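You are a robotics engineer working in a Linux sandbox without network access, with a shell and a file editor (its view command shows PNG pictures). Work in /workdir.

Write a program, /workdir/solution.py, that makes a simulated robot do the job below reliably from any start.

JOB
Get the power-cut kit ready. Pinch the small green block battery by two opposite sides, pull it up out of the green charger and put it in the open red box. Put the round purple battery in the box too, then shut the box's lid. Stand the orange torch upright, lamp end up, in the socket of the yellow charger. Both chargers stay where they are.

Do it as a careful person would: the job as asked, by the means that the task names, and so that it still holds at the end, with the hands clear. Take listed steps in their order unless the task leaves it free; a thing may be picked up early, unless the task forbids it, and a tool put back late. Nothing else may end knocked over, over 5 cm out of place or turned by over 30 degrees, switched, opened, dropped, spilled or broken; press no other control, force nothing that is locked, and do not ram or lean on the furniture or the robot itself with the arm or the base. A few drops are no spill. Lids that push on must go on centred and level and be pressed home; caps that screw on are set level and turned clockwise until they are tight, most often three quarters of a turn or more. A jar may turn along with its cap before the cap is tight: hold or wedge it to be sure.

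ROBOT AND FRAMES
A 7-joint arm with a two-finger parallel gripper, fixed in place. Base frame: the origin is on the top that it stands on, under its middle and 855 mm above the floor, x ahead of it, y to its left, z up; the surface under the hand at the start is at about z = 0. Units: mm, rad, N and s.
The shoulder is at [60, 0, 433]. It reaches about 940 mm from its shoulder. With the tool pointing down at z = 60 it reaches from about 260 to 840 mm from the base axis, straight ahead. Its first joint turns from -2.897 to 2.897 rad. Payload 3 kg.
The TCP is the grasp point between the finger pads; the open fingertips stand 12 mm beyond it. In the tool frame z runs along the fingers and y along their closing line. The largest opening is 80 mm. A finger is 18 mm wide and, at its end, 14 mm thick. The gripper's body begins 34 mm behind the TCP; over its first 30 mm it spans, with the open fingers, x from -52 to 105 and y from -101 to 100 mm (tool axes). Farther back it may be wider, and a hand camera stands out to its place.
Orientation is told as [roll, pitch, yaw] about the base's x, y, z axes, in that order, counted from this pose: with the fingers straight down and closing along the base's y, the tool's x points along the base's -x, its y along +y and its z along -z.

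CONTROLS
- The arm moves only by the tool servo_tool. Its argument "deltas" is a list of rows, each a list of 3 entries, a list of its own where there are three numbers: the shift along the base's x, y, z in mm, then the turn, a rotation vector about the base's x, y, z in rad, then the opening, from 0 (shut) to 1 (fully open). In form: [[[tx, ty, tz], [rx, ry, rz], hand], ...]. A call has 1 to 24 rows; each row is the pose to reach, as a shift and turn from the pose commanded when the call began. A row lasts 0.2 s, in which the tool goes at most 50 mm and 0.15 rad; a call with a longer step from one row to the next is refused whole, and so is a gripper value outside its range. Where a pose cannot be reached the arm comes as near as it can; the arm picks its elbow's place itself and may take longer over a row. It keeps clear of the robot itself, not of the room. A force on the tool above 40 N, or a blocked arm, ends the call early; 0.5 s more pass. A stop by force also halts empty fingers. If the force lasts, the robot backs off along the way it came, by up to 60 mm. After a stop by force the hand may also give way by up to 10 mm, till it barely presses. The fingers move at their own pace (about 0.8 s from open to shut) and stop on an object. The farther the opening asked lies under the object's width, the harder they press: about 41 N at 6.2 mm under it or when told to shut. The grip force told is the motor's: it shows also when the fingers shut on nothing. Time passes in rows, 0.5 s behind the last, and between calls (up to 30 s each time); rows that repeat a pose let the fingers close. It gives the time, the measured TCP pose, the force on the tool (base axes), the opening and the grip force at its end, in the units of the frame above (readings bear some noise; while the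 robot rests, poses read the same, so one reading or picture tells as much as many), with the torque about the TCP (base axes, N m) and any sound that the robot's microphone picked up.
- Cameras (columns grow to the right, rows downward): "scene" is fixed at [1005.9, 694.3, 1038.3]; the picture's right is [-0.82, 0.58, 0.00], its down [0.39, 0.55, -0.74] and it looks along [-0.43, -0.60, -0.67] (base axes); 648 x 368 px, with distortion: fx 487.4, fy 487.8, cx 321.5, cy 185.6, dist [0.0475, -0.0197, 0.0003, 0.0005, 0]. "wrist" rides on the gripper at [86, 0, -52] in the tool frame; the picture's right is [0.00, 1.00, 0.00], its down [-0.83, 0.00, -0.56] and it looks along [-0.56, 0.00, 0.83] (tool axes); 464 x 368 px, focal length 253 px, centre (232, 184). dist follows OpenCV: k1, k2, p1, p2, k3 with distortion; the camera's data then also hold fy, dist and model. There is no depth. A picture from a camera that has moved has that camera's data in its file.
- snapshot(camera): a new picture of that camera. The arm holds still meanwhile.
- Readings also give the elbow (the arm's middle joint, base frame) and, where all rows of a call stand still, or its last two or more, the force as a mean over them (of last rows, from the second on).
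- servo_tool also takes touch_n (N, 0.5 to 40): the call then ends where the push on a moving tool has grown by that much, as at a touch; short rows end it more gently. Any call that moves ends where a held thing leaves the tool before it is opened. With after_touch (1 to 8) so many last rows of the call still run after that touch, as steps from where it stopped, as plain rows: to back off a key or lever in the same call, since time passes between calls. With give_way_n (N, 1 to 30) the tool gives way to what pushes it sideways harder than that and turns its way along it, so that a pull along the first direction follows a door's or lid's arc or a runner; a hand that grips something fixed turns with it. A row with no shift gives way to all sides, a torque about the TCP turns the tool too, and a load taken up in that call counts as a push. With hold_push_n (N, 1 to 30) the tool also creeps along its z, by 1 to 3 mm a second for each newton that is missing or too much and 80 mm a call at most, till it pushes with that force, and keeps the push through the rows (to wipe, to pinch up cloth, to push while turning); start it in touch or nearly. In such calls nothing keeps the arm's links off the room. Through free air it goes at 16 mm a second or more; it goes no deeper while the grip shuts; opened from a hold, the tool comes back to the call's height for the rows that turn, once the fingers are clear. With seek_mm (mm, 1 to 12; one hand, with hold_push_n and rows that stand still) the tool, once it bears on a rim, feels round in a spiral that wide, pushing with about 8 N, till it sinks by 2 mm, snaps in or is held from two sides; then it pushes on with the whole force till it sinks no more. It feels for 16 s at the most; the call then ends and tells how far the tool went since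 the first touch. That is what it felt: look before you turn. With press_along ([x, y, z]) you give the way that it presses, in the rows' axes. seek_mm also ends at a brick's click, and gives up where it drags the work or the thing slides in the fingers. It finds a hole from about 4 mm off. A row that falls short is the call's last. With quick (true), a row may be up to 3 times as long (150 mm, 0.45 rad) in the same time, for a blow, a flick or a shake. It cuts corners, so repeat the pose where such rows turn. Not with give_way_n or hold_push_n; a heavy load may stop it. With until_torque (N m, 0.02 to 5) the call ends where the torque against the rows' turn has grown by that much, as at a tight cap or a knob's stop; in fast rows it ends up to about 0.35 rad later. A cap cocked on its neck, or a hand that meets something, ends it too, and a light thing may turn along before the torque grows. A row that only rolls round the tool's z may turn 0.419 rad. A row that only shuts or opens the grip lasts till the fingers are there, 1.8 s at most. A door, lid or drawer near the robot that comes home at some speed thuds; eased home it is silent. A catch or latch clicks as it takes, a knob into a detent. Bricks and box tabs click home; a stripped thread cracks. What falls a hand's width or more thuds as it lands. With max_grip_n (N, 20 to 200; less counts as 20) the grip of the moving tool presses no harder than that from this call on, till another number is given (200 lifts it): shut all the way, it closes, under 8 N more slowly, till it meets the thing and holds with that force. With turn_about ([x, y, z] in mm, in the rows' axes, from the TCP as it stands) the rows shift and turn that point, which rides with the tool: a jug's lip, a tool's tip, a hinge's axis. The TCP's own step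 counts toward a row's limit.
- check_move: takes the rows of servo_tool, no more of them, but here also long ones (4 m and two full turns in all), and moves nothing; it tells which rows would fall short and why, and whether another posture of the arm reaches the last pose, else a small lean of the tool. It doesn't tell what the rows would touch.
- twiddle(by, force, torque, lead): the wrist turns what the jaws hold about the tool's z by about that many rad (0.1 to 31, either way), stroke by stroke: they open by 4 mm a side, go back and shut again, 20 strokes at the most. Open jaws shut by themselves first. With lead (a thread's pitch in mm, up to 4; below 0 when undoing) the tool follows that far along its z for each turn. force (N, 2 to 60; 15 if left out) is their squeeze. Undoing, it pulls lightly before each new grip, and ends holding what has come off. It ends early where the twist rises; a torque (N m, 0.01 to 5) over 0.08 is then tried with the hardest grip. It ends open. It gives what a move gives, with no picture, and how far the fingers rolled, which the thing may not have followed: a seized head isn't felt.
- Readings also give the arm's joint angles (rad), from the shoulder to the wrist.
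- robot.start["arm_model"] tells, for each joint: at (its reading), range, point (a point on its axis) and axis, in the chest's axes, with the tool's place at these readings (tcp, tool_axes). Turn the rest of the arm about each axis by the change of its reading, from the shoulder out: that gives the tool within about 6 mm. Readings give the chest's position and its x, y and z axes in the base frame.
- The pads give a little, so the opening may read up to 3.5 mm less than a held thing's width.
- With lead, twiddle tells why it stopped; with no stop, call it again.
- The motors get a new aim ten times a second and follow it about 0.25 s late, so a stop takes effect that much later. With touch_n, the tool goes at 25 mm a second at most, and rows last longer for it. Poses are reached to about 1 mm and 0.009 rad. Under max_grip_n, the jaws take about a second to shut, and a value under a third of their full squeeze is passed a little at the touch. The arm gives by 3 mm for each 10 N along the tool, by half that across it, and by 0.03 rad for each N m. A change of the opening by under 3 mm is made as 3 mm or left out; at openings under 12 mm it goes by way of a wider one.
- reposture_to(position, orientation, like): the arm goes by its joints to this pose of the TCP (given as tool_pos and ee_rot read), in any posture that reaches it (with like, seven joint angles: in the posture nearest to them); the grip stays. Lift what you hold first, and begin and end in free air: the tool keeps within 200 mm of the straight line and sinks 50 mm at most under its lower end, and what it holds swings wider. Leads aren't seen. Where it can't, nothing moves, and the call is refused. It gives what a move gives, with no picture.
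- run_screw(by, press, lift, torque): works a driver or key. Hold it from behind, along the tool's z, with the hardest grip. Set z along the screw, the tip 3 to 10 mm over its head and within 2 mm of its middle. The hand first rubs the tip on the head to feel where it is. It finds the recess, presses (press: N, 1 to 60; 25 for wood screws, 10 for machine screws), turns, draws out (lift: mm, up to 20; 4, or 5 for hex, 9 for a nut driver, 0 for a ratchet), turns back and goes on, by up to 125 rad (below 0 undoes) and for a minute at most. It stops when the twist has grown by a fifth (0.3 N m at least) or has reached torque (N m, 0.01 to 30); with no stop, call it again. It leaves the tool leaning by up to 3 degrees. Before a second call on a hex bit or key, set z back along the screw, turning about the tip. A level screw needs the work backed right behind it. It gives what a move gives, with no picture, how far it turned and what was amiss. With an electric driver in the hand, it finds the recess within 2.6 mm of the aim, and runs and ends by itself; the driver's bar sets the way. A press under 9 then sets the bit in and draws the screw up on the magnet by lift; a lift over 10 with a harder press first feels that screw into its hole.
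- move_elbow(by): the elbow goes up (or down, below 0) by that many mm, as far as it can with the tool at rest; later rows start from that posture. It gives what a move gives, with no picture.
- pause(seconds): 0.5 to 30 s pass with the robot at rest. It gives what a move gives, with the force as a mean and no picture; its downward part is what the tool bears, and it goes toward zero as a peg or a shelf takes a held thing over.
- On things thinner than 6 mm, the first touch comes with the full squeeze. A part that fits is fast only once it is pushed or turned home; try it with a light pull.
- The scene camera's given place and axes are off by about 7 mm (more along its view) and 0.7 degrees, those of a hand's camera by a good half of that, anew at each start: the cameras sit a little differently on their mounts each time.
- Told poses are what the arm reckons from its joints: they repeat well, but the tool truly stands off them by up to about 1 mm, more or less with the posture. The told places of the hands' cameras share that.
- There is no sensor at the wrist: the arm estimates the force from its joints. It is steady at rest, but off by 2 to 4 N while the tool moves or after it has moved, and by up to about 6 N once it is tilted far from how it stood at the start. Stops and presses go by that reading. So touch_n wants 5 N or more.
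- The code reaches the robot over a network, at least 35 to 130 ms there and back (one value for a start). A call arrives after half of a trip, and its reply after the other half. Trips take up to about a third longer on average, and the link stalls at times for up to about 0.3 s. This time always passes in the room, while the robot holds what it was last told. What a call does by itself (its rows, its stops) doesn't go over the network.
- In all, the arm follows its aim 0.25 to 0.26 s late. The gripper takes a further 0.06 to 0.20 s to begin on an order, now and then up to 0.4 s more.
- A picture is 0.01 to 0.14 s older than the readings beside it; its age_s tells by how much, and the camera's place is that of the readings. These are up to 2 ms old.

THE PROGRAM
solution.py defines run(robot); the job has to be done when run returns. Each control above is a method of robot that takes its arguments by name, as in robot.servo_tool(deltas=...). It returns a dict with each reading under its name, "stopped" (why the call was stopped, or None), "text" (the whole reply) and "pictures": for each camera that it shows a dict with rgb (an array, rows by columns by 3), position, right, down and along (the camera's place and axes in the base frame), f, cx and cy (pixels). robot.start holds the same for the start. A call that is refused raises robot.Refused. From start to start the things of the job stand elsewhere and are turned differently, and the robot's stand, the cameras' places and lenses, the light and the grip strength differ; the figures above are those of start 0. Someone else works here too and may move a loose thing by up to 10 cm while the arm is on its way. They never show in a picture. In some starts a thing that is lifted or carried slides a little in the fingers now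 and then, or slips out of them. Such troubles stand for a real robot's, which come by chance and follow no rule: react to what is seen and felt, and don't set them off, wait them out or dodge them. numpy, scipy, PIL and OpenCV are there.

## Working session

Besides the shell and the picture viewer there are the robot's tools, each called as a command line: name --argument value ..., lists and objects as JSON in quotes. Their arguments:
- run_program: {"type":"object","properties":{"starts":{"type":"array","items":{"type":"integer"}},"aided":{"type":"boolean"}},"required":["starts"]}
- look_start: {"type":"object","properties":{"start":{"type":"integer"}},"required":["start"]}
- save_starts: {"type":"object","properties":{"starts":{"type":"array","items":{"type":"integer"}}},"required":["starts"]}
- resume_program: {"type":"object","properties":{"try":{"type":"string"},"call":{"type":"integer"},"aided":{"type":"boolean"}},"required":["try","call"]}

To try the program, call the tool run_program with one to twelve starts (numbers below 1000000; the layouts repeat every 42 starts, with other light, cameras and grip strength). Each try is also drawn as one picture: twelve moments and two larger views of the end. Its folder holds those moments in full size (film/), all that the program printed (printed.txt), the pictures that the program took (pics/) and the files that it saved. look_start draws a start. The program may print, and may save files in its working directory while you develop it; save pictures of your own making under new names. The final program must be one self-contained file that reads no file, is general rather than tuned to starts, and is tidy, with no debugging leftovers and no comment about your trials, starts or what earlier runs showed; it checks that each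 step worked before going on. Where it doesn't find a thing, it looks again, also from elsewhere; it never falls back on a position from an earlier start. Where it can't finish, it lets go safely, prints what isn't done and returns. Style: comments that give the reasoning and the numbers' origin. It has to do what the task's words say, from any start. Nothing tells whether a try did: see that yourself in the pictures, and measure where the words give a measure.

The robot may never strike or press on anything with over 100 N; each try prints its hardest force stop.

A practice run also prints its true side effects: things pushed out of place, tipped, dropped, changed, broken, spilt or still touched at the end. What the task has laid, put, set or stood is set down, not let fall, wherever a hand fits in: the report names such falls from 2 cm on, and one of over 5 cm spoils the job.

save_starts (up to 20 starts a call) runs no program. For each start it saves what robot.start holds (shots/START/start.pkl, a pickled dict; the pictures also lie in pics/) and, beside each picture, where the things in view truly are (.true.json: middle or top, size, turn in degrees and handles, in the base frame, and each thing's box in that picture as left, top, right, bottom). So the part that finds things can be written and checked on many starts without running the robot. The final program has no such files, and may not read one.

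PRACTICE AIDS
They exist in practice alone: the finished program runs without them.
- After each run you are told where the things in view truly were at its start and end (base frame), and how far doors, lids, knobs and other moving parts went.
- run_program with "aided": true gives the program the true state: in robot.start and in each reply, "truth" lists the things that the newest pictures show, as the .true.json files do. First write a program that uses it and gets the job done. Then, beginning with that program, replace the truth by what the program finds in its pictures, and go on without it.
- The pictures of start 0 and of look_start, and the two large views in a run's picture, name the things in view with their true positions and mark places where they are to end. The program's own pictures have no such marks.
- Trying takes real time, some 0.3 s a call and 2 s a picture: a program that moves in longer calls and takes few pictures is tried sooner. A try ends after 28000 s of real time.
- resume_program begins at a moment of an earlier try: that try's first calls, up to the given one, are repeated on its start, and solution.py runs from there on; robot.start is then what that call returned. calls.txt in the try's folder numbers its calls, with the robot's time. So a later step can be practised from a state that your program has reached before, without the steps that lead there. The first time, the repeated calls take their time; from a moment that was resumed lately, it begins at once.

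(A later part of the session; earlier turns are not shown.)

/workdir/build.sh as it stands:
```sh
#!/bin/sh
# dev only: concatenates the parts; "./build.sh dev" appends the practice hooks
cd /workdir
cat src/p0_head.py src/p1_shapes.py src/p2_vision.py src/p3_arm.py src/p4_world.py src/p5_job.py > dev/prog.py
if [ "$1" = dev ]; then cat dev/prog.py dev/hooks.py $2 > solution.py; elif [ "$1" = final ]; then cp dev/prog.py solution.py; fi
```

```bash
cd /workdir; cat src/p4_world.py src/p5_job.py
```

```text
# ------------------------------------------------------------------------------------- world

CHARGERS = ("green", "yellow")


class World:
    """What is known of the things, the room and the cameras, from all pictures so far."""

    def __init__(self, robot):
        self.robot, self.things, self.room = robot, {}, None
        self.watched = ["box", "yellow", "green", "torch", "cell"]
        self.mounts = {"wrist": np.zeros(6), "scene": np.zeros(6)}
        # Until they are calibrated: a few times the mounts' stated errors, as they tell at the table.
        self.doubts = {"wrist": 10.0, "scene": 28.0}
        self.sightings = []  # (view, charger's name, outline, lamps) in the hand's camera
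        self.surveyed = False

    def solids(self, without=None):
        things = [thing for name, thing in self.things.items() if name != without]
        return STAND + [solid for thing in things + [self.room] if thing for solid in thing.solids()]

    def in_box(self, place):
        box = self.things.get("box")
        return bool(box) and (np.abs(local([*place[:2], 0], box.x, box.y, box.yaw)[:2])
                              < [105, 69]).all()

    def floor_at(self, name, place):
        """The level that a thing at this place rests on."""
        socket = self.things.get({"torch": "yellow", "block": "green"}.get(name))
        if socket and np.linalg.norm(socket.place[:2] - place) < 20:
            return SOCKET_FLOOR
        return BOX_FLOOR if name in ("block", "cell") and self.in_box(place) else 0.0

    def possible(self, name, thing):
        """Things lie within reach and on the table, and chargers face the room, where the box is."""
        if not 230 < np.hypot(thing.x - LINKS[0, 0], thing.y) < 1020:
            return False
        if name in CHARGERS and "box" in self.things:
            _, before, _ = local(self.things["box"].place, thing.x, thing.y, thing.yaw)
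            if before < 40:
                return False
        if not self.surveyed:
            return True
        place = local(thing.place, self.room.x, self.room.y, self.room.yaw)[:2]
        return (place > TABLE_LOW - 40).all() and (place < TABLE_HIGH + 40).all()

    def take(self, camera, reply=None):
        reply = reply or self.robot.snapshot(camera=camera)
        return View(reply["pictures"][camera], self.mounts[camera], self.doubts[camera])

    def search(self, view, name, known):
        without = self.things["green"].parts() if name == "block" else ()
        return find(view, STANCES[name], known, lambda thing: self.possible(name, thing),
                    lambda place: self.floor_at(name, place), without)

    def update(self, view, held=None):
        """Takes in what a picture shows, and returns those things as it shows them."""
        seen = {}
        for name in self.watched:
            known = self.things.get(name)
            thing = self.search(view, name, known) if name != held else None
            if thing is None:
                continue
            seen[name] = thing
            moved = known and (thing.stance is not known.stance or np.linalg.norm(
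                thing.place - known.place) > thing.doubt + known.doubt)
            if moved:
                self.sightings = [old for old in self.sightings if old[1] != name]
            if not known or moved or thing.doubt < known.doubt + 1:
                self.things[name] = thing
        if view.mount is self.mounts["wrist"]:
            self.calibrate_wrist(view, seen)
        if not self.surveyed:
            self.place_room()
        return seen

    def place_room(self):
        """The room goes with the chargers; the line between the two gives the better yaw."""
        green, yellow = (self.things.get(name) for name in CHARGERS)
        if green and yellow and abs(np.linalg.norm(yellow.place - green.place)
                                    - CHARGER_SPACING) < 20 + green.doubt + yellow.doubt:
            yaw = np.arctan2(yellow.y - green.y, yellow.x - green.x)
            self.room = Thing(ROOM, green.x, green.y, yaw, doubt=green.doubt)
        elif green or yellow:
            best = min(filter(None, (green, yellow)), key=lambda charger: charger.doubt)
            corner = best.at([0 if best is green else -CHARGER_SPACING, 0, 0])
            self.room = Thing(ROOM, *corner[:2], best.yaw, doubt=best.doubt + 20)

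    def calibrate_wrist(self, view, seen):
        """Fits the hand's camera's mount and the chargers' places to all clear sightings of them.
        Seen from several sides, only the true mount makes the sightings agree."""
        count = len(self.sightings)
        for name in CHARGERS:
            if name in seen and seen[name].doubt < view.doubt + 3:
                silhouette = view.silhouette(seen[name])
                blob = max(view.blobs(name), key=lambda blob: overlap(blob, silhouette)[1])
                self.sightings.append((view, name, view.outline(blob, 50),
                                       view.lamps(name, seen[name])))
        if len(self.sightings) == count:
            return
        names = sorted({name for _, name, _, _ in self.sightings})

        def chargers(values):
            return {name: Thing(self.things[name].stance, *place)
                    for name, place in zip(names, values[6:].reshape(-1, 3))}

        def misfit(values):
            self.mounts["wrist"][:], things, off = values[:6], chargers(values), []
            for view, name, edge, lamps in self.sightings:
                off.append(0.5 * view.distance(edge, things[name].parts()))
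                if lamps is not None:
                    off.append(2 * (view.project(things[name].at(LAMPS[name])) - lamps).ravel())
            return np.concatenate(off)

        places = [(self.things[name].x, self.things[name].y, self.things[name].yaw) for name in names]
        values = settle(misfit, np.append(np.zeros(6), places),
                        [3, 3, 4] + [0.006] * 3 + [20, 20, 0.3] * len(names), (12, 6, 3, 1.5, 1, 0.6))
        self.mounts["wrist"][:] = values[:6]
        # The more the camera's bearings differ, the less of the mount's error is left.
        bearings = np.array([view.told_axes[:, 0] for view, _, _, _ in self.sightings])
        self.doubts["wrist"] = float(np.clip(10 - 12 * np.linalg.norm(bearings.std(0)), 1.5, 10))
        for name, thing in chargers(values).items():
            thing.doubt = self.doubts["wrist"]
            self.things[name] = thing

    def calibrate_scene(self, view):
        """Fits the scene camera's mount to the places that the hand's camera has found."""
        pairs = [(self.search(view, name, None), self.things[name])
                 for name in self.watched if name in self.things]
        pairs = [(view.project(seen.at(20 * UP)), known.at(20 * UP)) for seen, known in pairs
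                 if seen and seen.doubt < view.doubt + 6 and known.doubt < 8]
        if len(pairs) < 3:
            return
        pixels, points = np.array([pair[0] for pair in pairs]), [pair[1] for pair in pairs]

        def misfit(values):
            view.mount[:] = values
            return (view.project(points) - pixels).ravel()

        view.mount[:] = settle(misfit, np.zeros(6), [7, 7, 12] + [0.012] * 3)
        self.doubts["scene"] = 8.0

    def measure_load(self, view, load, pose):
        """Fits where a load sits in the fingers, which fix it only along their closing line.
        Tells whether the picture showed it."""
        axes, origin = load.axes, load.origin

        def hold(values):
            swing = turn(1, values[3]) @ turn(0, values[4])
            load.axes, load.origin = swing @ axes, swing @ origin + values[:3]
            return load.thing(pose)

        def misfit(values):
            thing = hold(values)
            return view.misfit(edge, thing.parts(), thing.covers())

        best, best_score = np.zeros(5), 0.0
        for blob in view.blobs(load.shape.colour)[:1]:
            edge = view.outline(blob)
            for swing in (0, -0.5, 0.5, -1, 1):
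                values = settle(misfit, [0, 0, 0, swing, 0], [10, 1, 10, 0.3, 0.015],
                                (30, 15, 8, 5, 3, 2, 1.4, 1, 0.8, 0.8))
                score, _ = judge(view, blob, edge, hold(values))
                if score > best_score:
                    best, best_score = values, score
                if score > 0.7:
                    break
        hold(best)
        return best_score > 0


# --------------------------------------------------------------------------------------- job

def grip_way(thing, grip, pitch):
    """The poses before a thing, at it, and with it lifted. The fingers go as deep as its middle,
    but their tips (12 past the TCP, 18 wide) stay 3 over what it rests in, and the palm (34 behind
    the TCP) stays 5 off its top."""
    ground = SOCKET_RIM if thing.floor == SOCKET_FLOOR else thing.floor
    top, cos, sin = thing.floor + grip.top, np.cos(pitch), abs(np.sin(pitch))
    jut = (grip.reach + grip.along * np.cos(grip.yaw) * -np.sign(pitch)) * sin
    z = max(thing.floor + grip.top / 2, ground + 12 * cos + 9 * sin + 3, top - (29 - jut) / cos)
    at = pose_at([*thing.at([grip.along, 0, 0])[:2], z], 0, pitch, thing.yaw + grip.yaw)
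    standoff = (top - z) * cos + jut + 28
    lift = {0.0: 22, BOX_FLOOR: 55, SOCKET_FLOOR: 30}[thing.floor]
    return [shifted(at, -standoff * tool_axes(at)[:, 2]), at, shifted(at, lift * UP)]


def lid_way(box, along, yaw, pitch):
    """Poses in which the shut fingers' tips come in behind the lid, `along` from its middle, and
    follow its arc, 118 from the hinge. Along any other line the lid would drag the light box."""
    extent = 9 * abs(np.sin(yaw)) + 14 * abs(np.cos(yaw))  # of the fingers, toward the lid
    tips = np.array([box.at(HINGE + turn(0, -angle) @ [along, -118, LID_TOP] + [0, extent, 0])
                     for angle in np.radians([111, 100, 88, 76, 64, 52, 40, 28, 16])])
    first = pose_at(tips[0], 0, pitch, box.yaw + yaw)
    fingers = tool_axes(first)[:, 2]
    return [shifted(first, -60 * fingers)] + [shifted(first, tip - tips[0] - 12 * fingers)
                                              for tip in tips]


class Job:
    def __init__(self, robot):
        self.robot, self.arm, self.world = robot, Arm(robot), World(robot)

    # Looking and getting about

    def observe(self, camera="wrist"):
        view, load = self.world.take(camera), self.arm.load
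        if camera == "wrist" and load and load.name == "torch":
            self.world.measure_load(view, load, self.arm.pose)
            load.up = load.axes[:, 2]
        return self.world.update(view, load and load.name)

    def travel(self, ways, costs, opening=None, **allowed):
        """Goes to where the best of the ways begins, and returns that way's index. Empty fingers
        are first set to `opening`; with a load, room is kept for opening them that far."""
        arm = self.arm
        planner = Planner(arm, self.world.solids(), opening or arm.width, **allowed)
        chosen, route = planner.choose(ways, np.array(costs, float))
        if opening and not arm.load and abs(opening - arm.width) > 2:
            arm.set_fingers(opening)
        for step in route:
            (arm.swivel if len(step) == 7 else arm.go)(step)
        return chosen

    def look_at(self, point, distance, yaws=ALL_ROUND[::2], name=None):
        """Takes a picture of a point from about that far, from above as far as the room allows."""
        blocking = [solid for solid in self.world.solids(name) if solid.name != "table"]
        pitches = (self.arm.pose[4],) if self.arm.load else (-0.1, 0.25, CAMERA_TILT, 0.9)
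        ways, costs = [], []
        for yaw, pitch, far, aside in itertools.product(yaws, pitches, (1, 1.25), (0, -0.3, 0.3)):
            axes = tool_axes(np.array([0, 0, 0, 0, pitch, yaw]))
            sight = axes @ [-np.sin(CAMERA_TILT), aside, np.cos(CAMERA_TILT)]
            sight *= far * distance / np.linalg.norm(sight)
            ways.append([pose_at(point - sight - axes @ CAMERA, 0, pitch, yaw)])
            ray = point - np.outer(np.linspace(0.2, 1, 17), sight)
            hidden = any(gaps(solid, ray, 10).min() < 0 for solid in blocking)
            costs.append(3 * hidden + 2 * (far + sight[2] / distance) + far)
        self.travel(ways, costs)
        return self.observe()

    def locate(self, name, distance):
        """Looks at a thing where it is thought to be, where the scene camera then shows it, and
        failing that all over the table."""
        world = self.world
        spots = [(0, 100), (220, 100), (220, 280), (0, 280), (-200, 200), (-180, 0), (100, -90)]
        for spot in [None, None] + spots:
            if spot is None and name not in world.things:
                self.observe("scene")
            try:
                if spot is not None:
                    self.look_at(world.room.at([*spot, 0]), 330)
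                if name in world.things:
                    thing = world.things[name]
                    middle = np.vstack(thing.parts()).mean(0)
                    if name in self.look_at(middle, distance, name=name):
                        return world.things[name]
                    del world.things[name]
            except Setback as setback:
                print(f"while looking for the {name}: {setback}")
        raise Setback(f"the {name} is nowhere to be seen")

    def survey(self):
        """Finds the room, and calibrates both cameras on the chargers."""
        world, arm = self.world, self.arm
        for camera in ("scene", "wrist"):
            world.update(world.take(camera, self.robot.start))
        # Without a charger the room is unknown, but the air above the box is free.
        for yaw in (0, 0.7, -0.7, 1.4, -1.4):
            if world.room:
                break
            box = world.things.get("box")
            spot = box.place if box else 420 * heading(np.arctan2(arm.pose[1], arm.pose[0]))
            arm.go(pose_at([*spot[:2], 340], 0, 0.2 * bool(yaw), yaw))
            self.observe("scene")
            self.observe()
        if not world.room:
            raise Setback("neither charger is to be seen")
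        for side, along in ((0, 150), (-PI / 2, 120), (PI / 2, 90)):
            self.look_at(world.room.at([along, 20, 20]), 300,
                         world.room.yaw + side + np.array([0, -0.3, 0.3]))
        for name in CHARGERS:
            if all(sighting[1] != name for sighting in world.sightings):
                self.locate(name, 230)
        world.surveyed = True
        world.calibrate_scene(world.take("scene"))
        green = world.things["green"]
        world.things["block"] = Thing(BLOCK_UP, green.x, green.y, green.yaw, SOCKET_FLOOR)

    # Taking and putting

    def pick(self, name, pitches):
        """Pinches a thing and lifts it. `pitches` are the hand's leans, best first."""
        world, arm = self.world, self.arm
        thing = world.things.get(name) or self.locate(name, 230)
        slotted = name == "block" and thing.floor == SOCKET_FLOOR
        # The fingers open by about 10 more to each side; a wide grip is the second choice.
        narrow = [grip for grip in thing.stance.grips if grip.width < 40]
        groups = [group for group in (narrow, [grip for grip in thing.stance.grips
                                               if grip not in narrow]) if group]
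        for grips in groups:
            options = list(itertools.product(grips, pitches))
            opening = min(max(grip.width for grip in grips) + (28 if name == "torch" else 18), 80)
            try:
                grip, pitch = options[self.travel(
                    [grip_way(thing, *option) for option in options],
                    [0.4 * pitches.index(pitch) + abs(grip.along) / 14 for grip, pitch in options],
                    opening, target=name, touching=("table", "green"))]
                break
            except NoWay:
                if grips is groups[-1]:
                    raise
        # A last look from close by, since the thing may have been moved meanwhile.
        seen = self.observe()
        if slotted:
            green = world.things["green"]
            world.things[name] = Thing(BLOCK_UP, green.x, green.y, green.yaw, SOCKET_FLOOR)
        elif name not in seen:
            del world.things[name]
            raise Setback(f"the {name} is not where it was")
        planned, thing = thing, world.things[name]
        if (thing.stance is not planned.stance or np.linalg.norm(thing.place - planned.place) > 10
                or abs(wrap(thing.yaw - planned.yaw)) > 0.2):
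            raise Setback(f"the {name} lies elsewhere than planned")
        above, at, lifted = grip_way(thing, grip, pitch)
        above[5] = at[5] = lifted[5] = arm.pose[5] + wrap(at[5] - arm.pose[5])
        arm.go(above)
        if arm.feel(at, 9) and arm.pose[2] > at[2] + 4:
            arm.go(above)
            raise Setback(f"the fingers met something on the way down to the {name}")
        arm.set_fingers(0)
        del world.things[name]
        # The pads give, so the opening may read up to 3.5 mm less than the width.
        if not -5 < arm.width - grip.width < 3:
            arm.set_fingers(opening)
            arm.go(above)
            raise Setback(f"the fingers did not close on the {name}")
        arm.load = Load(name, thing, arm.pose, arm.width)
        if slotted:
            green = world.things["green"]
            world.things["green"] = Thing(GREEN_EMPTY, green.x, green.y, green.yaw)
            world.sightings = [old for old in world.sightings if old[1] != "green"]
            world.watched = [other for other in world.watched if other != "green"] + ["block"]
        arm.go(shifted(arm.pose, (lifted[2] - at[2]) * UP), 10)

    def lower(self, rest, slack):
        """Lowers the load toward the pose `rest` until it bears on something. Tells whether that
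        is within `slack` above that pose. An early touch is felt for again, as it may be noise."""
        arm = self.arm
        while True:
            before = arm.pose[2]
            if not arm.feel(shifted(rest, -10 * UP)) or arm.pose[2] < rest[2] + 2:
                return True
            if before - arm.pose[2] < 2:
                return arm.pose[2] < rest[2] + slack

    def release(self, floor, rise):
        """Opens the fingers round the resting load and draws them straight up."""
        arm, load = self.arm, self.arm.load
        held = load.thing(arm.pose)
        across = held.axes @ load.stance.axes[0]
        self.world.things[load.name] = Thing(load.stance, *held.origin[:2],
                                             np.arctan2(across[1], across[0]), floor, 4)
        arm.set_fingers(arm.width + (26 if load.name == "torch" else 10))
        arm.go(shifted(arm.pose, rise * UP), 14)

    # The steps

    def stow(self, name):
        """Puts a battery into the box."""
        world, arm = self.world, self.arm
        if not arm.load:
            if name in world.things and world.in_box(world.things[name].place):
                return
            self.pick(name, (0.3, 0.5, 0.0, -0.3, 0.7, -0.45, 0.85))
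        self.observe("scene")
        box = world.things["box"]
        level = arm.load.resting_pose(box.place, 0)[4]
        leans = {0.0, float(np.clip(0.25 - level, -0.25, 0.25))}
        ways, costs = [], []
        for x, y, yaw, lean in itertools.product((-66, -33, 0, 33, 66), (-36, -12, 15),
                                                 ALL_ROUND[::2], leans):
            rest = arm.load.resting_pose(box.at([x, y, BOX_FLOOR]), box.yaw + yaw, lean)
            ways.append([shifted(rest, 62 * UP), rest])
            costs.append(5 * abs(lean) - (abs(x) / 40 if name == "block" else 0))
        above, rest = ways[self.travel(ways, costs, arm.width + 10, touching=("table",))]
        self.observe()
        now = world.things["box"]
        if np.linalg.norm(now.place - box.place) + 100 * abs(wrap(now.yaw - box.yaw)) > 12:
            raise Setback("the box stands elsewhere than planned")
        # The battery may hang up to 25 mm lower in the fingers; the box's rim is 38 higher.
        if not self.lower(rest, 28):
            arm.go(above)
            self.locate("box", 330)
            raise Setback(f"the {name} met something above the box's floor")
        self.release(BOX_FLOOR, above[2] - rest[2] + 10)
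        if not world.in_box(self.locate(name, 250).place):
            raise Setback(f"the {name} is not in the box")

    def shut_lid(self):
        world, arm = self.world, self.arm
        arm.set_fingers(0)
        box = self.locate("box", 330)
        if box.stance.name != "down":
            # Straight down at the middle or, where that is too near the base, leaning at a corner.
            options = [(0, yaw, 0.0) for yaw in ALL_ROUND[::2]]
            options += [(72 * np.cos(yaw), yaw, pitch) for yaw in (0, PI) for pitch in (0.3, 0.6, 0.9, 1.2)]
            ways = [lid_way(box, *option) for option in options]
            way = ways[self.travel(ways, [pitch for _, _, pitch in options], target="lid")]
            if arm.feel(way[1], 9):
                arm.go(way[0])
                raise Setback("the fingers met something behind the lid")
            arm.send(np.concatenate([np.linspace(a, b, 4)[1:] for a, b in zip(way[1:], way[2:])]))
            arm.go(shifted(arm.pose, 50 * UP))
            world.things["box"] = Thing(STANCES["box"][1], box.x, box.y, box.yaw, doubt=10)
            for name in ("block", "cell"):
                world.things.pop(name, None)
            world.watched = ["box", "yellow", "torch"]
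            box = self.locate("box", 300)
            if box.stance.name != "down":
                raise Setback("the lid has not come down")
        # It rests on its catch, 5 mm high at the place where it is pressed, until it clicks home.
        shut = box.at(HINGE + [0, -120, LID_TOP + 12])
        ways = [[pose_at(shut + z * UP, 0, 0, yaw) for z in (30, 0)] for yaw in ALL_ROUND[::2]]
        above, home = ways[self.travel(ways, np.zeros(len(ways)), target="lid")]
        for force in (8, 16, 28, 38):
            arm.go(shifted(home, -16 * UP), 2.5, touch_n=force)
            done = "click" in str(arm.reply.get("heard")) or abs(arm.pose[2] - home[2]) < 2
            if done:
                break
        arm.go(above)
        if not done:
            raise Setback("the lid has not clicked shut")

    def charge_torch(self):
        world, arm = self.world, self.arm
        if not arm.load:
            self.locate("yellow", 230)
            self.observe("scene")
            self.pick("torch", (-0.4, -0.55, -0.7, -0.85, -0.2))
            self.observe()

        def way(yaw):
            rest = arm.load.resting_pose(world.things["yellow"].at(SOCKET_FLOOR * UP), yaw)
            return [shifted(rest, 45 * UP), rest]

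        yaw = ALL_ROUND[self.travel([way(yaw) for yaw in ALL_ROUND], np.zeros(len(ALL_ROUND)),
                                    FULL_OPENING, touching=("table", "yellow"))]
        self.observe()
        above, rest = way(yaw)
        arm.go(above)
        if not self.lower(rest, 10):
            arm.go(above)
            raise Setback("the torch met the socket's rim")
        self.release(SOCKET_FLOOR, 65)
        torch = self.locate("torch", 260)
        if torch.stance is not TORCH_UP or torch.floor != SOCKET_FLOOR:
            raise Setback("the torch does not stand in the socket")


def run(robot):
    job = Job(robot)
    steps = [("finding the chargers", job.survey),
             ("the block battery in the box", lambda: job.stow("block")),
             ("the round battery in the box", lambda: job.stow("cell")),
             ("the lid shut", job.shut_lid),
             ("the torch in its charger", job.charge_torch)]
    for number, (aim, step) in enumerate(steps):
        for _ in range(8):
            try:
                step()
                break
            except Setback as setback:
                print(f"{aim}: {setback}")
        else:
            print("Not done:", ", ".join(aim for aim, _ in steps[number:]))
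            return
    print("Done.")
```

```bash
cd /workdir; cat dev/fake.py dev/hooks.py dev/fall.sh dev/common.py
```

```text
"""Geometry-only stand-in for the robot: tests the planner and job logic on all layouts."""
import sys,time,io,contextlib
import prog as P
from prog import *
from common import load
r=np.radians
class FView:
    def __init__(s,cam,pose,mount,doubt): s.cam,s.pose,s.mount,s.doubt=cam,pose,mount,doubt
class Fake:
    class Refused(Exception): pass
    def __init__(s,start,seed=None,verbose=False):
        d,t=load(start);s.verbose=verbose
        g=t['charged spare battery'];y=t['torch charger cradle'];T=t['orange torch'];D=t['torch battery'];B=t['lunch box']
        yaw=r(g['yaw'])+PI
        s.T={'green':Thing(STANCES['green'][0],*g['centre'][:2],yaw,doubt=0),'yellow':Thing(STANCES['yellow'][0],*y['top'][:2],yaw,doubt=0),
          'torch':Thing(TORCH_UP,*T['centre'][:2],0,doubt=0),'cell':Thing(STANCES['cell'][0],*D['centre'][:2],r(D['yaw'])+PI/2,doubt=0),
          'box':Thing(STANCES['box'][0],*B['centre'][:2],r(B['yaw']),doubt=0),'block':Thing(BLOCK_UP,*g['centre'][:2],yaw,13,doubt=0)}
        s.room=Thing(ROOM,*g['centre'][:2],yaw,doubt=0)
        s.q=np.array(d['joint angles'],float);s.pose=np.r_[d['tool_pos'],d['ee_rot']];s.w=80.;s.held=None;s.t=0;s.n=0;s.pics=0
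        s.hits=set();s.rng=np.random.default_rng(seed);s.events=[]
        s.start=s.reply()
    def free(s,name,th):
        p=local(th.place,s.room.x,s.room.y,s.room.yaw)[:2]
        m=90 if name=='box' else 35
        if (p<TABLE_LOW+m).any() or (p>TABLE_HIGH-m).any(): return False
        pts=np.vstack(th.parts()+th.covers()+[th.at([[0,0,20]])])
        sol=[x for n,o in s.T.items() if n!=name for x in o.solids()]+s.room.solids()+STAND[1:]
        if min((gaps(x,pts,0)+x.margin).min() for x in sol)<6: return False
        for n,o in s.T.items():
            if n!=name:
                if min((gaps(x,np.vstack(o.parts()+o.covers()),0)+x.margin).min() for x in th.solids())<6: return False
        inbox=lambda b,p:(np.abs(local(p,b.x,b.y,b.yaw)[:2])<[105,69]).all()
        if name=='box': return not any(inbox(th,o.place) for n,o in s.T.items() if n!='box')
        return not inbox(s.T['box'],th.place)
    def shove(s,name,dist=100,stance=None,around=None,turn_by=0.5):
        o=s.T.get(name)
        for _ in range(300):
            p=(o.place if around is None else around)+heading(s.rng.uniform(0,7))*s.rng.uniform(.3,1)*dist
            st=stance or o.stance
            th=Thing(st,*p[:2],((o.yaw if o else 0)+s.rng.uniform(-turn_by,turn_by))*bool(st.turns),doubt=0)
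            if s.free(name,th): s.T[name]=th;s.events.append(f'{name}->{st.name} {np.round(p[:2])} {np.degrees(th.yaw):.0f}');return True
    def reply(s,**k):
        return dict(tool_pos=s.pose[:3].copy(),ee_rot=wrap(s.pose[3:]),gripper_width=s.w,wrist_force=[0,0,0],clock=s.t,**{'joint angles':s.q.copy(),'stopped':None,**k})
    def snapshot(s,camera): s.pics+=1;s.n+=1;return s.reply()
    def check(s):
        o,a=link_frames(s.q);L=ARM_BALLS[:,0].astype(int);c=o[L]+(a[L]@ARM_BALLS[:,1:4,None])[...,0]
        for x in [x for t in s.T.values() for x in t.solids()]+s.room.solids()+STAND:
            g=gaps(x,c,ARM_BALLS[:,4])+x.margin
            if g.min()<-3 and s.n>1: s.hits.add((x.name,int(L[g.argmin()]),s.n))
        if (s.q<JOINTS_LOW-.1).any() or (s.q>JOINTS_HIGH+.1).any(): s.hits.add(('limit',s.n))
    def floor(s,name,p):
        b=s.T['box'];y=s.T['yellow']
        if name=='torch' and np.linalg.norm(p[:2]-y.place[:2])<4: return 13.
        return 4.5 if (np.abs(local(p,b.x,b.y,b.yaw)[:2])<[105,69]).all() else 0.
    def on_row(s): return None
    def reposture_to(s,position,orientation,like):
        s.n+=1;q1=reach(np.array(like),s.pose,4)[0];s.t+=.7+np.abs(q1-s.q).max()/.55;s.sw=getattr(s,'sw',0)+1
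        for q in np.linspace(s.q,q1,7):
            s.q=q;s.check();s.dev=max(getattr(s,'dev',0),np.linalg.norm(link_frames(q)[0][7]-s.pose[:3]))
        if s.verbose: print('   swivel',np.round(s.q,1))
        return s.reply()
    def servo_tool(s,deltas,touch_n=None):
        assert 1<=len(deltas)<=24;s.n+=1;s.t+=.7
        p0=s.pose.copy();R0=tool_axes(p0);k={}
        for sh,rv,h in deltas:
            R=Rotation.from_rotvec(rv).as_matrix()@R0
            e=Rotation.from_matrix(R*[-1,1,-1]).as_euler('xyz');new=np.r_[p0[:3]+sh,s.pose[3:]+wrap(e-s.pose[3:])]
            assert np.linalg.norm(new[:3]-s.pose[:3])<=50 and Rotation.from_matrix(R@tool_axes(s.pose).T).magnitude()<=.15 and 0<=h<=1
            stop=False
            if s.held:
                th=s.held.thing(new);pen=s.floor(s.held.name,th.origin)-s.held.bottom(new)
                if pen>0 and touch_n: new[2]+=pen;stop=True
                elif pen>1: s.hits.add(('load in floor',s.n))
            b=s.T['box'];lp=local(new[:3],b.x,b.y,b.yaw)
            if s.w<5 and abs(lp[0])<60 and b.stance.name!='down' and 20<lp[1]<60 and 150<lp[2]<190 and local(s.pose[:3],b.x,b.y,b.yaw)[1]>lp[1]:
                s.T['box']=Thing(STANCES['box'][1],b.x,b.y,b.yaw,doubt=0)
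            if touch_n and b.stance.name=='down' and abs(lp[0])<60 and abs(lp[1])<69 and lp[2]<87: new[2]=87;stop=True;k['heard']='click';s.shut=True
            q,ok=trace(s.q,np.array([[s.pose,new]]),60);s.q=q[0,-1];s.pose=new;s.t+=.2
            if not ok.all(): s.hits.add(('unreached',s.n))
            s.check()
            if stop: k['stopped']='as much as was asked';break
            ev=s.on_row()
            if ev: k['stopped']=ev;break
        h=deltas[-1][2]*80
        if s.held and h>s.w:
            th=s.held.thing(s.pose);ac=th.axes@s.held.stance.axes[0];st=s.held.stance
            if s.held.name=='torch' and th.axes[2,2]>.97: st=TORCH_UP
            c=th.origin-placed(st.shift,0,0,np.arctan2(ac[1],ac[0]))
            s.T[s.held.name]=Thing(st,*c[:2],np.arctan2(ac[1],ac[0])*bool(st.turns),s.floor(s.held.name,th.origin),doubt=0);s.held=None
        if not s.held:
            s.w=h
            if h==0:
                for n in('block','cell','torch'):
                    th=s.T.get(n)
                    for g in (th.stance.grips if th else ()):
                        if np.linalg.norm(th.at([g.along,0,0])[:2]-s.pose[:2])<5 and s.pose[2]<th.floor+g.top and abs(wrap(th.yaw+g.yaw-s.pose[5]))<.14:
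                            s.held=Load(n,th,s.pose,g.width);s.w=g.width;del s.T[n];break
        if s.verbose: print('  ',s.n,np.round(s.pose[:3]),np.round(s.pose[3:],2),np.round(s.q,1),s.w,k)
        return s.reply(**k)
def take(w,camera,reply=None):
    if reply is None: w.robot.snapshot(camera)
    return FView(camera,w.robot.pose.copy(),w.mounts[camera],w.doubts[camera])
def search(w,view,name,known):
    th=w.robot.T.get(name)
    if th is None or (name=='block' and th.floor==13): return None
    if name in('block','cell') and th.floor==4.5 and w.robot.T['box'].stance.name=='down': return None
    if view.cam=='wrist':
        c=(np.vstack(th.parts()).mean(0)+45*UP*(name=='torch' and th.stance is TORCH_UP)-view.pose[:3])@tool_axes(view.pose)-CAMERA;c=turn(1,CAMERA_TILT)@c
        if c[2]<10 or abs(c[0])>.75*c[2] or abs(c[1])>.9*c[2]: return None
    return Thing(th.stance,th.x,th.y,th.yaw,th.floor,view.doubt+1)
def calw(w,view,seen):
    for n in CHARGERS:
        if n in seen: w.sightings.append((view,n,0,0))
    w.doubts['wrist']=max(1.5,10-2*len(w.sightings))
def cals(w,view): w.doubts['scene']=8.
def ml(w,view,load,pose):
    if w.robot.held: load.axes,load.origin=w.robot.held.axes,w.robot.held.origin
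    return True
World.take,World.search,World.calibrate_wrist,World.calibrate_scene,World.measure_load=take,search,calw,cals,ml
_choose=Planner.choose
def worst(pl,post,working):
    c=pl.centres(post);out=[]
    for x,cr in zip(pl.solids,pl.credit):
        g=gaps(x,c,pl.balls[:,4])+(0 if working else cr)
        if working and x.name in pl.touching: g[...,len(ARM_BALLS):]=99
        if working and x.name==pl.target: g[...,pl.balls[:,0]==7]=99
        i=np.unravel_index(g.argmin(),g.shape);out.append((g.min(),x.name,np.round(pl.balls[i[-1]]).astype(int).tolist(),i[0]))
    return min(out)
def choose(pl,ways,costs):
    try: return _choose(pl,ways,costs)
    except Setback:
        if DIAG and len(ways) and not (pl.target=='cell' and pl.balls[len(ARM_BALLS)+3,2]<40):
            a=pl.arm;ways=np.array(ways);n=len(ways)
            arr=swivels(trace(a.joints,np.stack([np.tile(a.pose,(n,1)),ways[:,0]],1),40)[0][:,-1],ways[:,0]).reshape(-1,7);ways=ways.repeat(9,0)
            post,ok=trace(arr,np.concatenate([ways[:,:1],ways],1),12)
            room=np.min([g.min(1) for g in pl.room(post,True).values()]+[np.full(len(post),99)],0);lee=np.minimum(post-JOINTS_LOW,JOINTS_HIGH-post).min(1)
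            sys.stderr.write(f'from {np.round(a.pose,1)} q {np.round(a.joints,1)} target {pl.target} load {a.load and a.load.name}\n')
            for k in np.argsort(-np.minimum(room,100*lee.min(1))+100*~ok)[:DIAG]:
                w=worst(pl,post[k],True);sys.stderr.write(f'   {np.round(ways[k,-1],1)} sw{k%9} ok{ok[k]} lee{lee[k].min():.2f}@{lee[k].argmin()+1} gap {w[0]:.0f} {w[1:3]}\n')
            raise SystemExit
        raise
DIAG=int(__import__('os').environ.get('DIAG',0))
Planner.choose=choose
np.set_printoptions(suppress=True,linewidth=200)
def trial(f,label):
    t0=time.time();out=io.StringIO()
    if f.verbose: P.run(f)
    else:
        with contextlib.redirect_stdout(out): P.run(f)
    L=out.getvalue().strip().split('\n');u=list(dict.fromkeys(L))
    good=all(n in f.T for n in('block','cell','torch')) and f.T['block'].floor==4.5==f.T['cell'].floor and f.T['torch'].floor==13 and getattr(f,'shut',0)
    print(label,'OK ' if good else 'BAD',f'{f.t:.0f}s {f.n}c {f.pics}p sw{getattr(f,"sw",0)} dev{getattr(f,"dev",0):.0f} cpu{time.time()-t0:.0f}',sorted(f.hits,key=str)[:5] or '',f.events or '',' | '.join(x[-70:] for x in u if x!='Done.'),flush=True)
    return good
if __name__=='__main__':
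    ss=[int(a) for a in sys.argv[1:] if a!='v'] or range(42)
    for s in ss:
        try: trial(Fake(s,verbose='v' in sys.argv),s)
        except SystemExit: print('^',s,flush=True)


# ======================= dev hooks (never in the final file) =======================
import pickle, time, traceback, builtins
_F = []
def print(*a, **k):
    t = ' '.join(map(str, a)); _F.append(t)
    if not t.startswith('  '): builtins.print(t)
_LOG = []
_TRUTH = {}
_T0 = time.process_time()
def _truth(reply):
    for t in reply.get('truth', []) or []:
        r = np.radians
        n = t['name']
        new = None
        if n == 'charged spare battery': new = ('block', (*t['centre'], r(t['yaw']) + PI, t.get('tilt')))
        if n == 'battery charger':
            c = np.array(t['centre'], float); y = r(t['yaw']) + PI
            c = c - 17 * heading(y + PI / 2); new = ('green', (*c, y, 0))
        if n == 'torch charger cradle': new = ('yellow', (*t['top'], r(t['yaw']) + PI, 0))
        if n == 'orange torch': new = ('torch', (*t['centre'], 0, t.get('tilt')))
        if n == 'torch battery': new = ('cell', (*t['centre'], r(t['yaw']) + PI / 2, t.get('tilt')))
        if n == 'lunch box': new = ('box', (*t['centre'], r(t['yaw']), t.get('tilt')))
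        if new:
            old = _TRUTH.get(new[0])
            if old and np.hypot(old[0] - new[1][0], old[1] - new[1][1]) > 3:
                print(f'      TRUE {new[0]} now {np.round(new[1][:3])} tilt {new[1][4]} (was {np.round(old[:3])})')
            _TRUTH[new[0]] = new[1]
class _Spy:
    def __init__(s, r):
        s.r = r; s.start = r.start; s.Refused = r.Refused; s.n = 0; _truth(r.start); _LOG.append(('start', r.start))
    def reposture_to(s, **k): return s.servo_tool(f='reposture_to', **k)
    def servo_tool(s, f='servo_tool', **k):
        rep = getattr(s.r, f)(**k); s.n += 1; _LOG.append(('servo', {a: b for a, b in rep.items() if a != 'text'}, k))
        extra = {a: b for a, b in rep.items() if ('lean' in a or a == 'heard' or 'press of' in a)}
        print(f"   [{s.n}]{'S' * (f[0] == 'r')} t{rep['clock']:.0f} {np.round(rep['tool_pos']).astype(int)} {np.round(rep['ee_rot'],2)} q{np.round(rep['joint angles'],1)} w{rep['gripper_width']} F{np.round(rep['wrist_force'])}", (rep['stopped'] or '')[-45:], extra or '')
        return rep
    def snapshot(s, **k):
        rep = s.r.snapshot(**k); s.n += 1; _LOG.append(('snap', rep, k)); _truth(rep); return rep
    def __getattr__(s, a):
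        return getattr(s.r, a)
def _err(name, t):
    if name not in _TRUTH: return f'{name}({t.x:.0f},{t.y:.0f},{np.degrees(t.yaw):.0f}) d{t.doubt:.0f} {t.stance.name}'
    T = _TRUTH[name]; c = t.origin + (86 * t.axes[:, 2] if name == 'torch' else 0)
    return f'{name}({c[0]-T[0]:.1f},{c[1]-T[1]:.1f},{np.degrees(wrap(t.yaw-T[3])):.0f}) d{t.doubt:.0f}' + ('' if t.stance is STANCES[name][0] else ' ' + t.stance.name)
_upd = World.update
def _update(s, view, held=None):
    seen = _upd(s, view, held)
    cam = 'wrist' if view.mount is s.mounts['wrist'] else 'scene'
    print(f'   [{s.robot.n}] {cam}:', '; '.join(_err(n, t) for n, t in seen.items()))
    if cam == 'wrist' and any(x[0] is view for x in s.sightings):
        print('        cal', np.round(view.mount[:3], 1), np.round(np.degrees(view.mount[3:]), 2), [(x[1][0], x[3] is not None) for x in s.sightings if x[0] is view], '; '.join(_err(n, s.things[n]) for n in CHARGERS if n in s.things))
    return seen
World.update = _update
_ml = World.measure_load
def _measure(s, view, load, pose):
    o, a = load.origin.copy(), load.axes.copy()
    ok = _ml(s, view, load, pose); t = load.thing(pose)
    print('        load', ok, 'shift', np.round(load.origin - o, 1), 'axis', np.round(t.axes[:, 2], 3), 'origin', np.round(t.origin, 1), 'centre', np.round(t.origin + 86 * t.axes[:, 2] * (load.name == 'torch'), 1), 'true', _TRUTH.get(load.name))
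    return ok
World.measure_load = _measure
_run = run
def run(robot):
    try:
        _run(_Spy(robot))
    except Exception:
        print(traceback.format_exc())
    print('cpu', round(time.process_time() - _T0))
    open('trace.txt', 'w').write('\n'.join(_F))
    pickle.dump(_LOG, open('log.pkl', 'wb'))
export OMP_NUM_THREADS=1 OPENBLAS_NUM_THREADS=1
(python ${1:-fake.py} $(seq 0 20) > f1.txt 2>&1 &  python ${1:-fake.py} $(seq 21 41) > f2.txt 2>&1; wait); cat f1.txt f2.txt | cut -c1-${W:-170}
import pickle, json, numpy as np, cv2, glob, os
def load(s):
    d=pickle.load(open(f'/workdir/shots/{s}/start.pkl','rb'))
    t={}
    for c in ('scene','wrist'):
        for th in json.load(open(f'/workdir/shots/{s}/pics/000_{c}.true.json'))['things']:
            t.setdefault(th['name'],th)
    return d,t
```

View /workdir/start0/pics/000_scene.png

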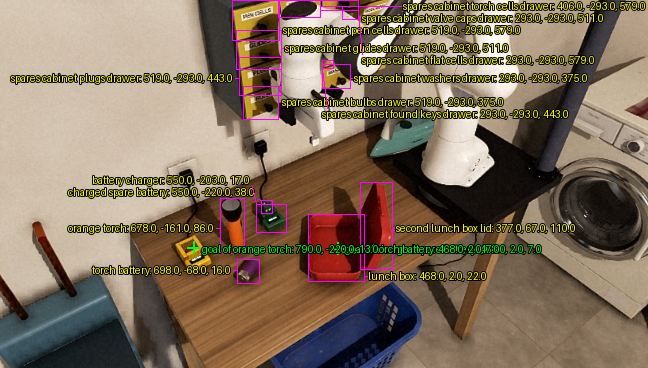

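```bash
cd /workdir; ./build.sh dev; sed -i 's/abs(lp\[0\])<60 and b.stance.name!=/abs(lp[0])<105 and b.stance.name!=/' dev/fake.py; grep -n "lp\[0\]" dev/fake.py | cut -c1-200
```

```text
75:            if s.w<5 and abs(lp[0])<105 and b.stance.name!='down' and 20<lp[1]<60 and 150<lp[2]<190 and local(s.pose[:3],b.x,b.y,b.yaw)[1]>lp[1]:
77:            if touch_n and b.stance.name=='down' and abs(lp[0])<60 and abs(lp[1])<69 and lp[2]<87: new[2]=87;stop=True;k['heard']='click';s.shut=True
```

run_program --starts '[2,7]' --aided true

```text
start 2: the program ran to its end; ended at 183 s after 107 calls; force stops 0; side effects: none; picture: runs/010_start2/film.png
truly, at the start (base frame, mm): charged spare battery middle [550.0, -220.0, 38.0], turned -180.0 degrees; lunch box middle [479.0, 37.0, 22.0], turned -46.0 degrees; torch battery middle [641.0, -119.0, 16.0], turned -15.0 degrees; second lunch box lid middle [560.0, 114.0, 110.0], turned to 105.0 degrees (shut 0.0, open 105.0); orange torch middle [739.0, 30.0, 86.0], turned -76.0 degrees; torch charger cradle top [790.0, -220.0, 13.0], turned -180.0 degrees; spares cabinet bulbs drawer middle [520.0, -293.0, 375.0], slid to 0.0 (shut 0.0, open 120.0); spares cabinet plugs drawer middle [520.0, -293.0, 443.0], slid to 0.0 (shut 0.0, open 120.0); torch charger middle [790.0, -203.0, 17.0], turned -180.0 degrees; spares cabinet tape drawer middle [407.0, -293.0, 375.0], slid to 0.0 (shut 0.0, open 120.0); battery charger middle [550.0, -203.0, 17.0], turned -180.0 degrees; spares cabinet hooks drawer middle [407.0, -293.0, 443.0], slid to 0.0 (shut 0.0, open 120.0); torch charger plug middle [710.0, -388.0, 125.0], turned -180.0 degrees; torch charger cord middle [737.0, -335.0, 22.0]
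truly, at the end (base frame, mm): lunch box middle [480.0, 37.0, 22.0], turned -46.0 degrees; second lunch box lid middle [478.0, 35.0, 67.0], turned to -0.0 degrees (shut 0.0, open 105.0); orange torch middle [792.0, -219.0, 99.0], turned 159.0 degrees; torch charger cradle top [791.0, -220.0, 13.0], turned -179.0 degrees; torch charger plug middle [710.0, -388.0, 125.0], turned 180.0 degrees; torch charger middle [791.0, -203.0, 17.0], turned -179.0 degrees; torch charger cord middle [738.0, -335.0, 22.0]; spares cabinet bulbs drawer middle [520.0, -293.0, 375.0], slid to 0.0 (shut 0.0, open 120.0); battery charger middle [549.0, -202.0, 17.0], turned 180.0 degrees; battery charger plug middle [470.0, -388.0, 125.0], turned -180.0 degrees; battery charger cord middle [497.0, -332.0, 22.0]; spares cabinet tape drawer middle [407.0, -293.0, 375.0], slid to 0.0 (shut 0.0, open 120.0); spares cabinet hooks drawer middle [407.0, -293.0, 443.0], slid to 0.0 (shut 0.0, open 120.0)
truly, parts that move: second lunch box lid turns from 0 (shut) to 105 (open) degrees: 105 at the start, -0 to 105 on the way, -0 at the end; spares cabinet bulbs drawer slides from 0 (shut) to 120 (open) mm: 0 at the start, 0 to 0 on the way, 0 at the end; spares cabinet plugs drawer slides from 0 (shut) to 120 (open) mm: 0 at the start, 0 to 0 on the way, 0 at the end; spares cabinet tape drawer slides from 0 (shut) to 120 (open) mm: 0 at the start, 0 to 0 on the way, 0 at the end; spares cabinet hooks drawer slides from 0 (shut) to 120 (open) mm: 0 at the start, 0 to 0 on the way, 0 at the end; spares cabinet washers drawer slides from 0 (shut) to 120 (open) mm: 0 at the start, 0 to 0 on the way, 0 at the end; spares cabinet found keys drawer slides from 0 (shut) to 120 (open) mm: 0 at the start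, 0 to 0 on the way, 0 at the end; spares cabinet odd bits drawer slides from 0 (shut) to 120 (open) mm: 0 at the start, 0 to 0 on the way, 0 at the end
the torch in its charger: the torch has slipped out of the fingers
Done.
cpu 20

start 7: the program ran to its end; ended at 271 s after 191 calls; force stops 0; side effects: none; picture: runs/010_start7/film.png
truly, at the start (base frame, mm): charged spare battery middle [550.0, -220.0, 38.0], turned -180.0 degrees; lunch box middle [432.0, -28.0, 22.0], turned -31.0 degrees; torch battery middle [593.0, -43.0, 16.0], turned -3.0 degrees; second lunch box lid middle [490.0, 68.0, 110.0], turned to 105.0 degrees (shut 0.0, open 105.0); orange torch middle [792.0, -45.0, 86.0], turned -1.0 degrees; torch charger cradle top [790.0, -220.0, 13.0], turned -180.0 degrees; spares cabinet bulbs drawer middle [520.0, -293.0, 375.0], slid to 0.0 (shut 0.0, open 120.0); spares cabinet plugs drawer middle [520.0, -293.0, 443.0], slid to 0.0 (shut 0.0, open 120.0); spares cabinet glides drawer middle [520.0, -293.0, 511.0], slid to 0.0 (shut 0.0, open 120.0); spares cabinet tape drawer middle [407.0, -293.0, 375.0], slid to 0.0 (shut 0.0, open 120.0); spares cabinet pen cells drawer middle [520.0, -293.0, 579.0], slid to 0.0 (shut 0.0, open 120.0); torch charger middle [790.0, -203.0, 17.0], turned -180.0 degrees; torch charger plug middle [710.0, -388.0, 125.0], turned -180.0 degrees; spares cabinet hooks drawer middle [407.0, -293.0, 443.0], slid to 0.0 (shut 0.0, open 120.0); battery charger middle [550.0, -203.0, 17.0], turned -180.0 degrees; spares cabinet knobs drawer middle [407.0, -293.0, 511.0], slid to -0.0 (shut 0.0, open 120.0)
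truly, at the end (base frame, mm): charged spare battery middle [448.0, -54.0, 29.0], turned 149.0 degrees; lunch box middle [432.0, -28.0, 22.0], turned -31.0 degrees; torch battery middle [593.0, -43.0, 16.0], turned -3.0 degrees; second lunch box lid middle [490.0, 68.0, 110.0], turned to 105.0 degrees (shut 0.0, open 105.0); orange torch middle [792.0, -45.0, 86.0], turned -1.0 degrees; torch charger cradle top [790.0, -220.0, 13.0], turned -180.0 degrees; torch charger plug middle [710.0, -388.0, 125.0], turned -180.0 degrees; spares cabinet bulbs drawer middle [520.0, -293.0, 375.0], slid to 0.0 (shut 0.0, open 120.0); torch charger cord middle [737.0, -335.0, 22.0]; battery charger plug middle [470.0, -388.0, 125.0], turned -180.0 degrees; spares cabinet plugs drawer middle [520.0, -293.0, 443.0], slid to 0.0 (shut 0.0, open 120.0); torch charger middle [790.0, -203.0, 17.0], turned -180.0 degrees; battery charger middle [550.0, -203.0, 17.0], turned 180.0 degrees; battery charger cord middle [498.0, -332.0, 22.0]; spares cabinet tape drawer middle [407.0, -293.0, 375.0], slid to 0.0 (shut 0.0, open 120.0); spares cabinet glides drawer middle [520.0, -293.0, 511.0], slid to 0.0 (shut 0.0, open 120.0)
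truly, parts that move: second lunch box lid turns from 0 (shut) to 105 (open) degrees: 105 at the start, 105 to 105 on the way, 105 at the end; spares cabinet bulbs drawer slides from 0 (shut) to 120 (open) mm: 0 at the start, 0 to 0 on the way, 0 at the end; spares cabinet plugs drawer slides from 0 (shut) to 120 (open) mm: 0 at the start, 0 to 0 on the way, 0 at the end; spares cabinet glides drawer slides from 0 (shut) to 120 (open) mm: 0 at the start, 0 to 0 on the way, 0 at the end; spares cabinet tape drawer slides from 0 (shut) to 120 (open) mm: 0 at the start, 0 to 0 on the way, 0 at the end; spares cabinet pen cells drawer slides from 0 (shut) to 120 (open) mm: 0 at the start, 0 to 0 on the way, 0 at the end; spares cabinet hooks drawer slides from 0 (shut) to 120 (open) mm: 0 at the start, 0 to 0 on the way, 0 at the end; spares cabinet knobs drawer slides from 0 (shut) to 120 (open) mm: -0 at the start, -0 to -0 on the way, -0 at the end
the block battery in the box: the block is nowhere to be seen
the block battery in the box: the block is nowhere to be seen
the block battery in the box: the block is nowhere to be seen
the block battery in the box: the block is nowhere to be seen
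the block battery in the box: the block is nowhere to be seen
the block battery in the box: the block is nowhere to be seen
the block battery in the box: the block is nowhere to be seen
the block battery in the box: the block is nowhere to be seen
Not done: the block battery in the box, the round battery in the box, the lid shut, the torch in its charger
cpu 49
```

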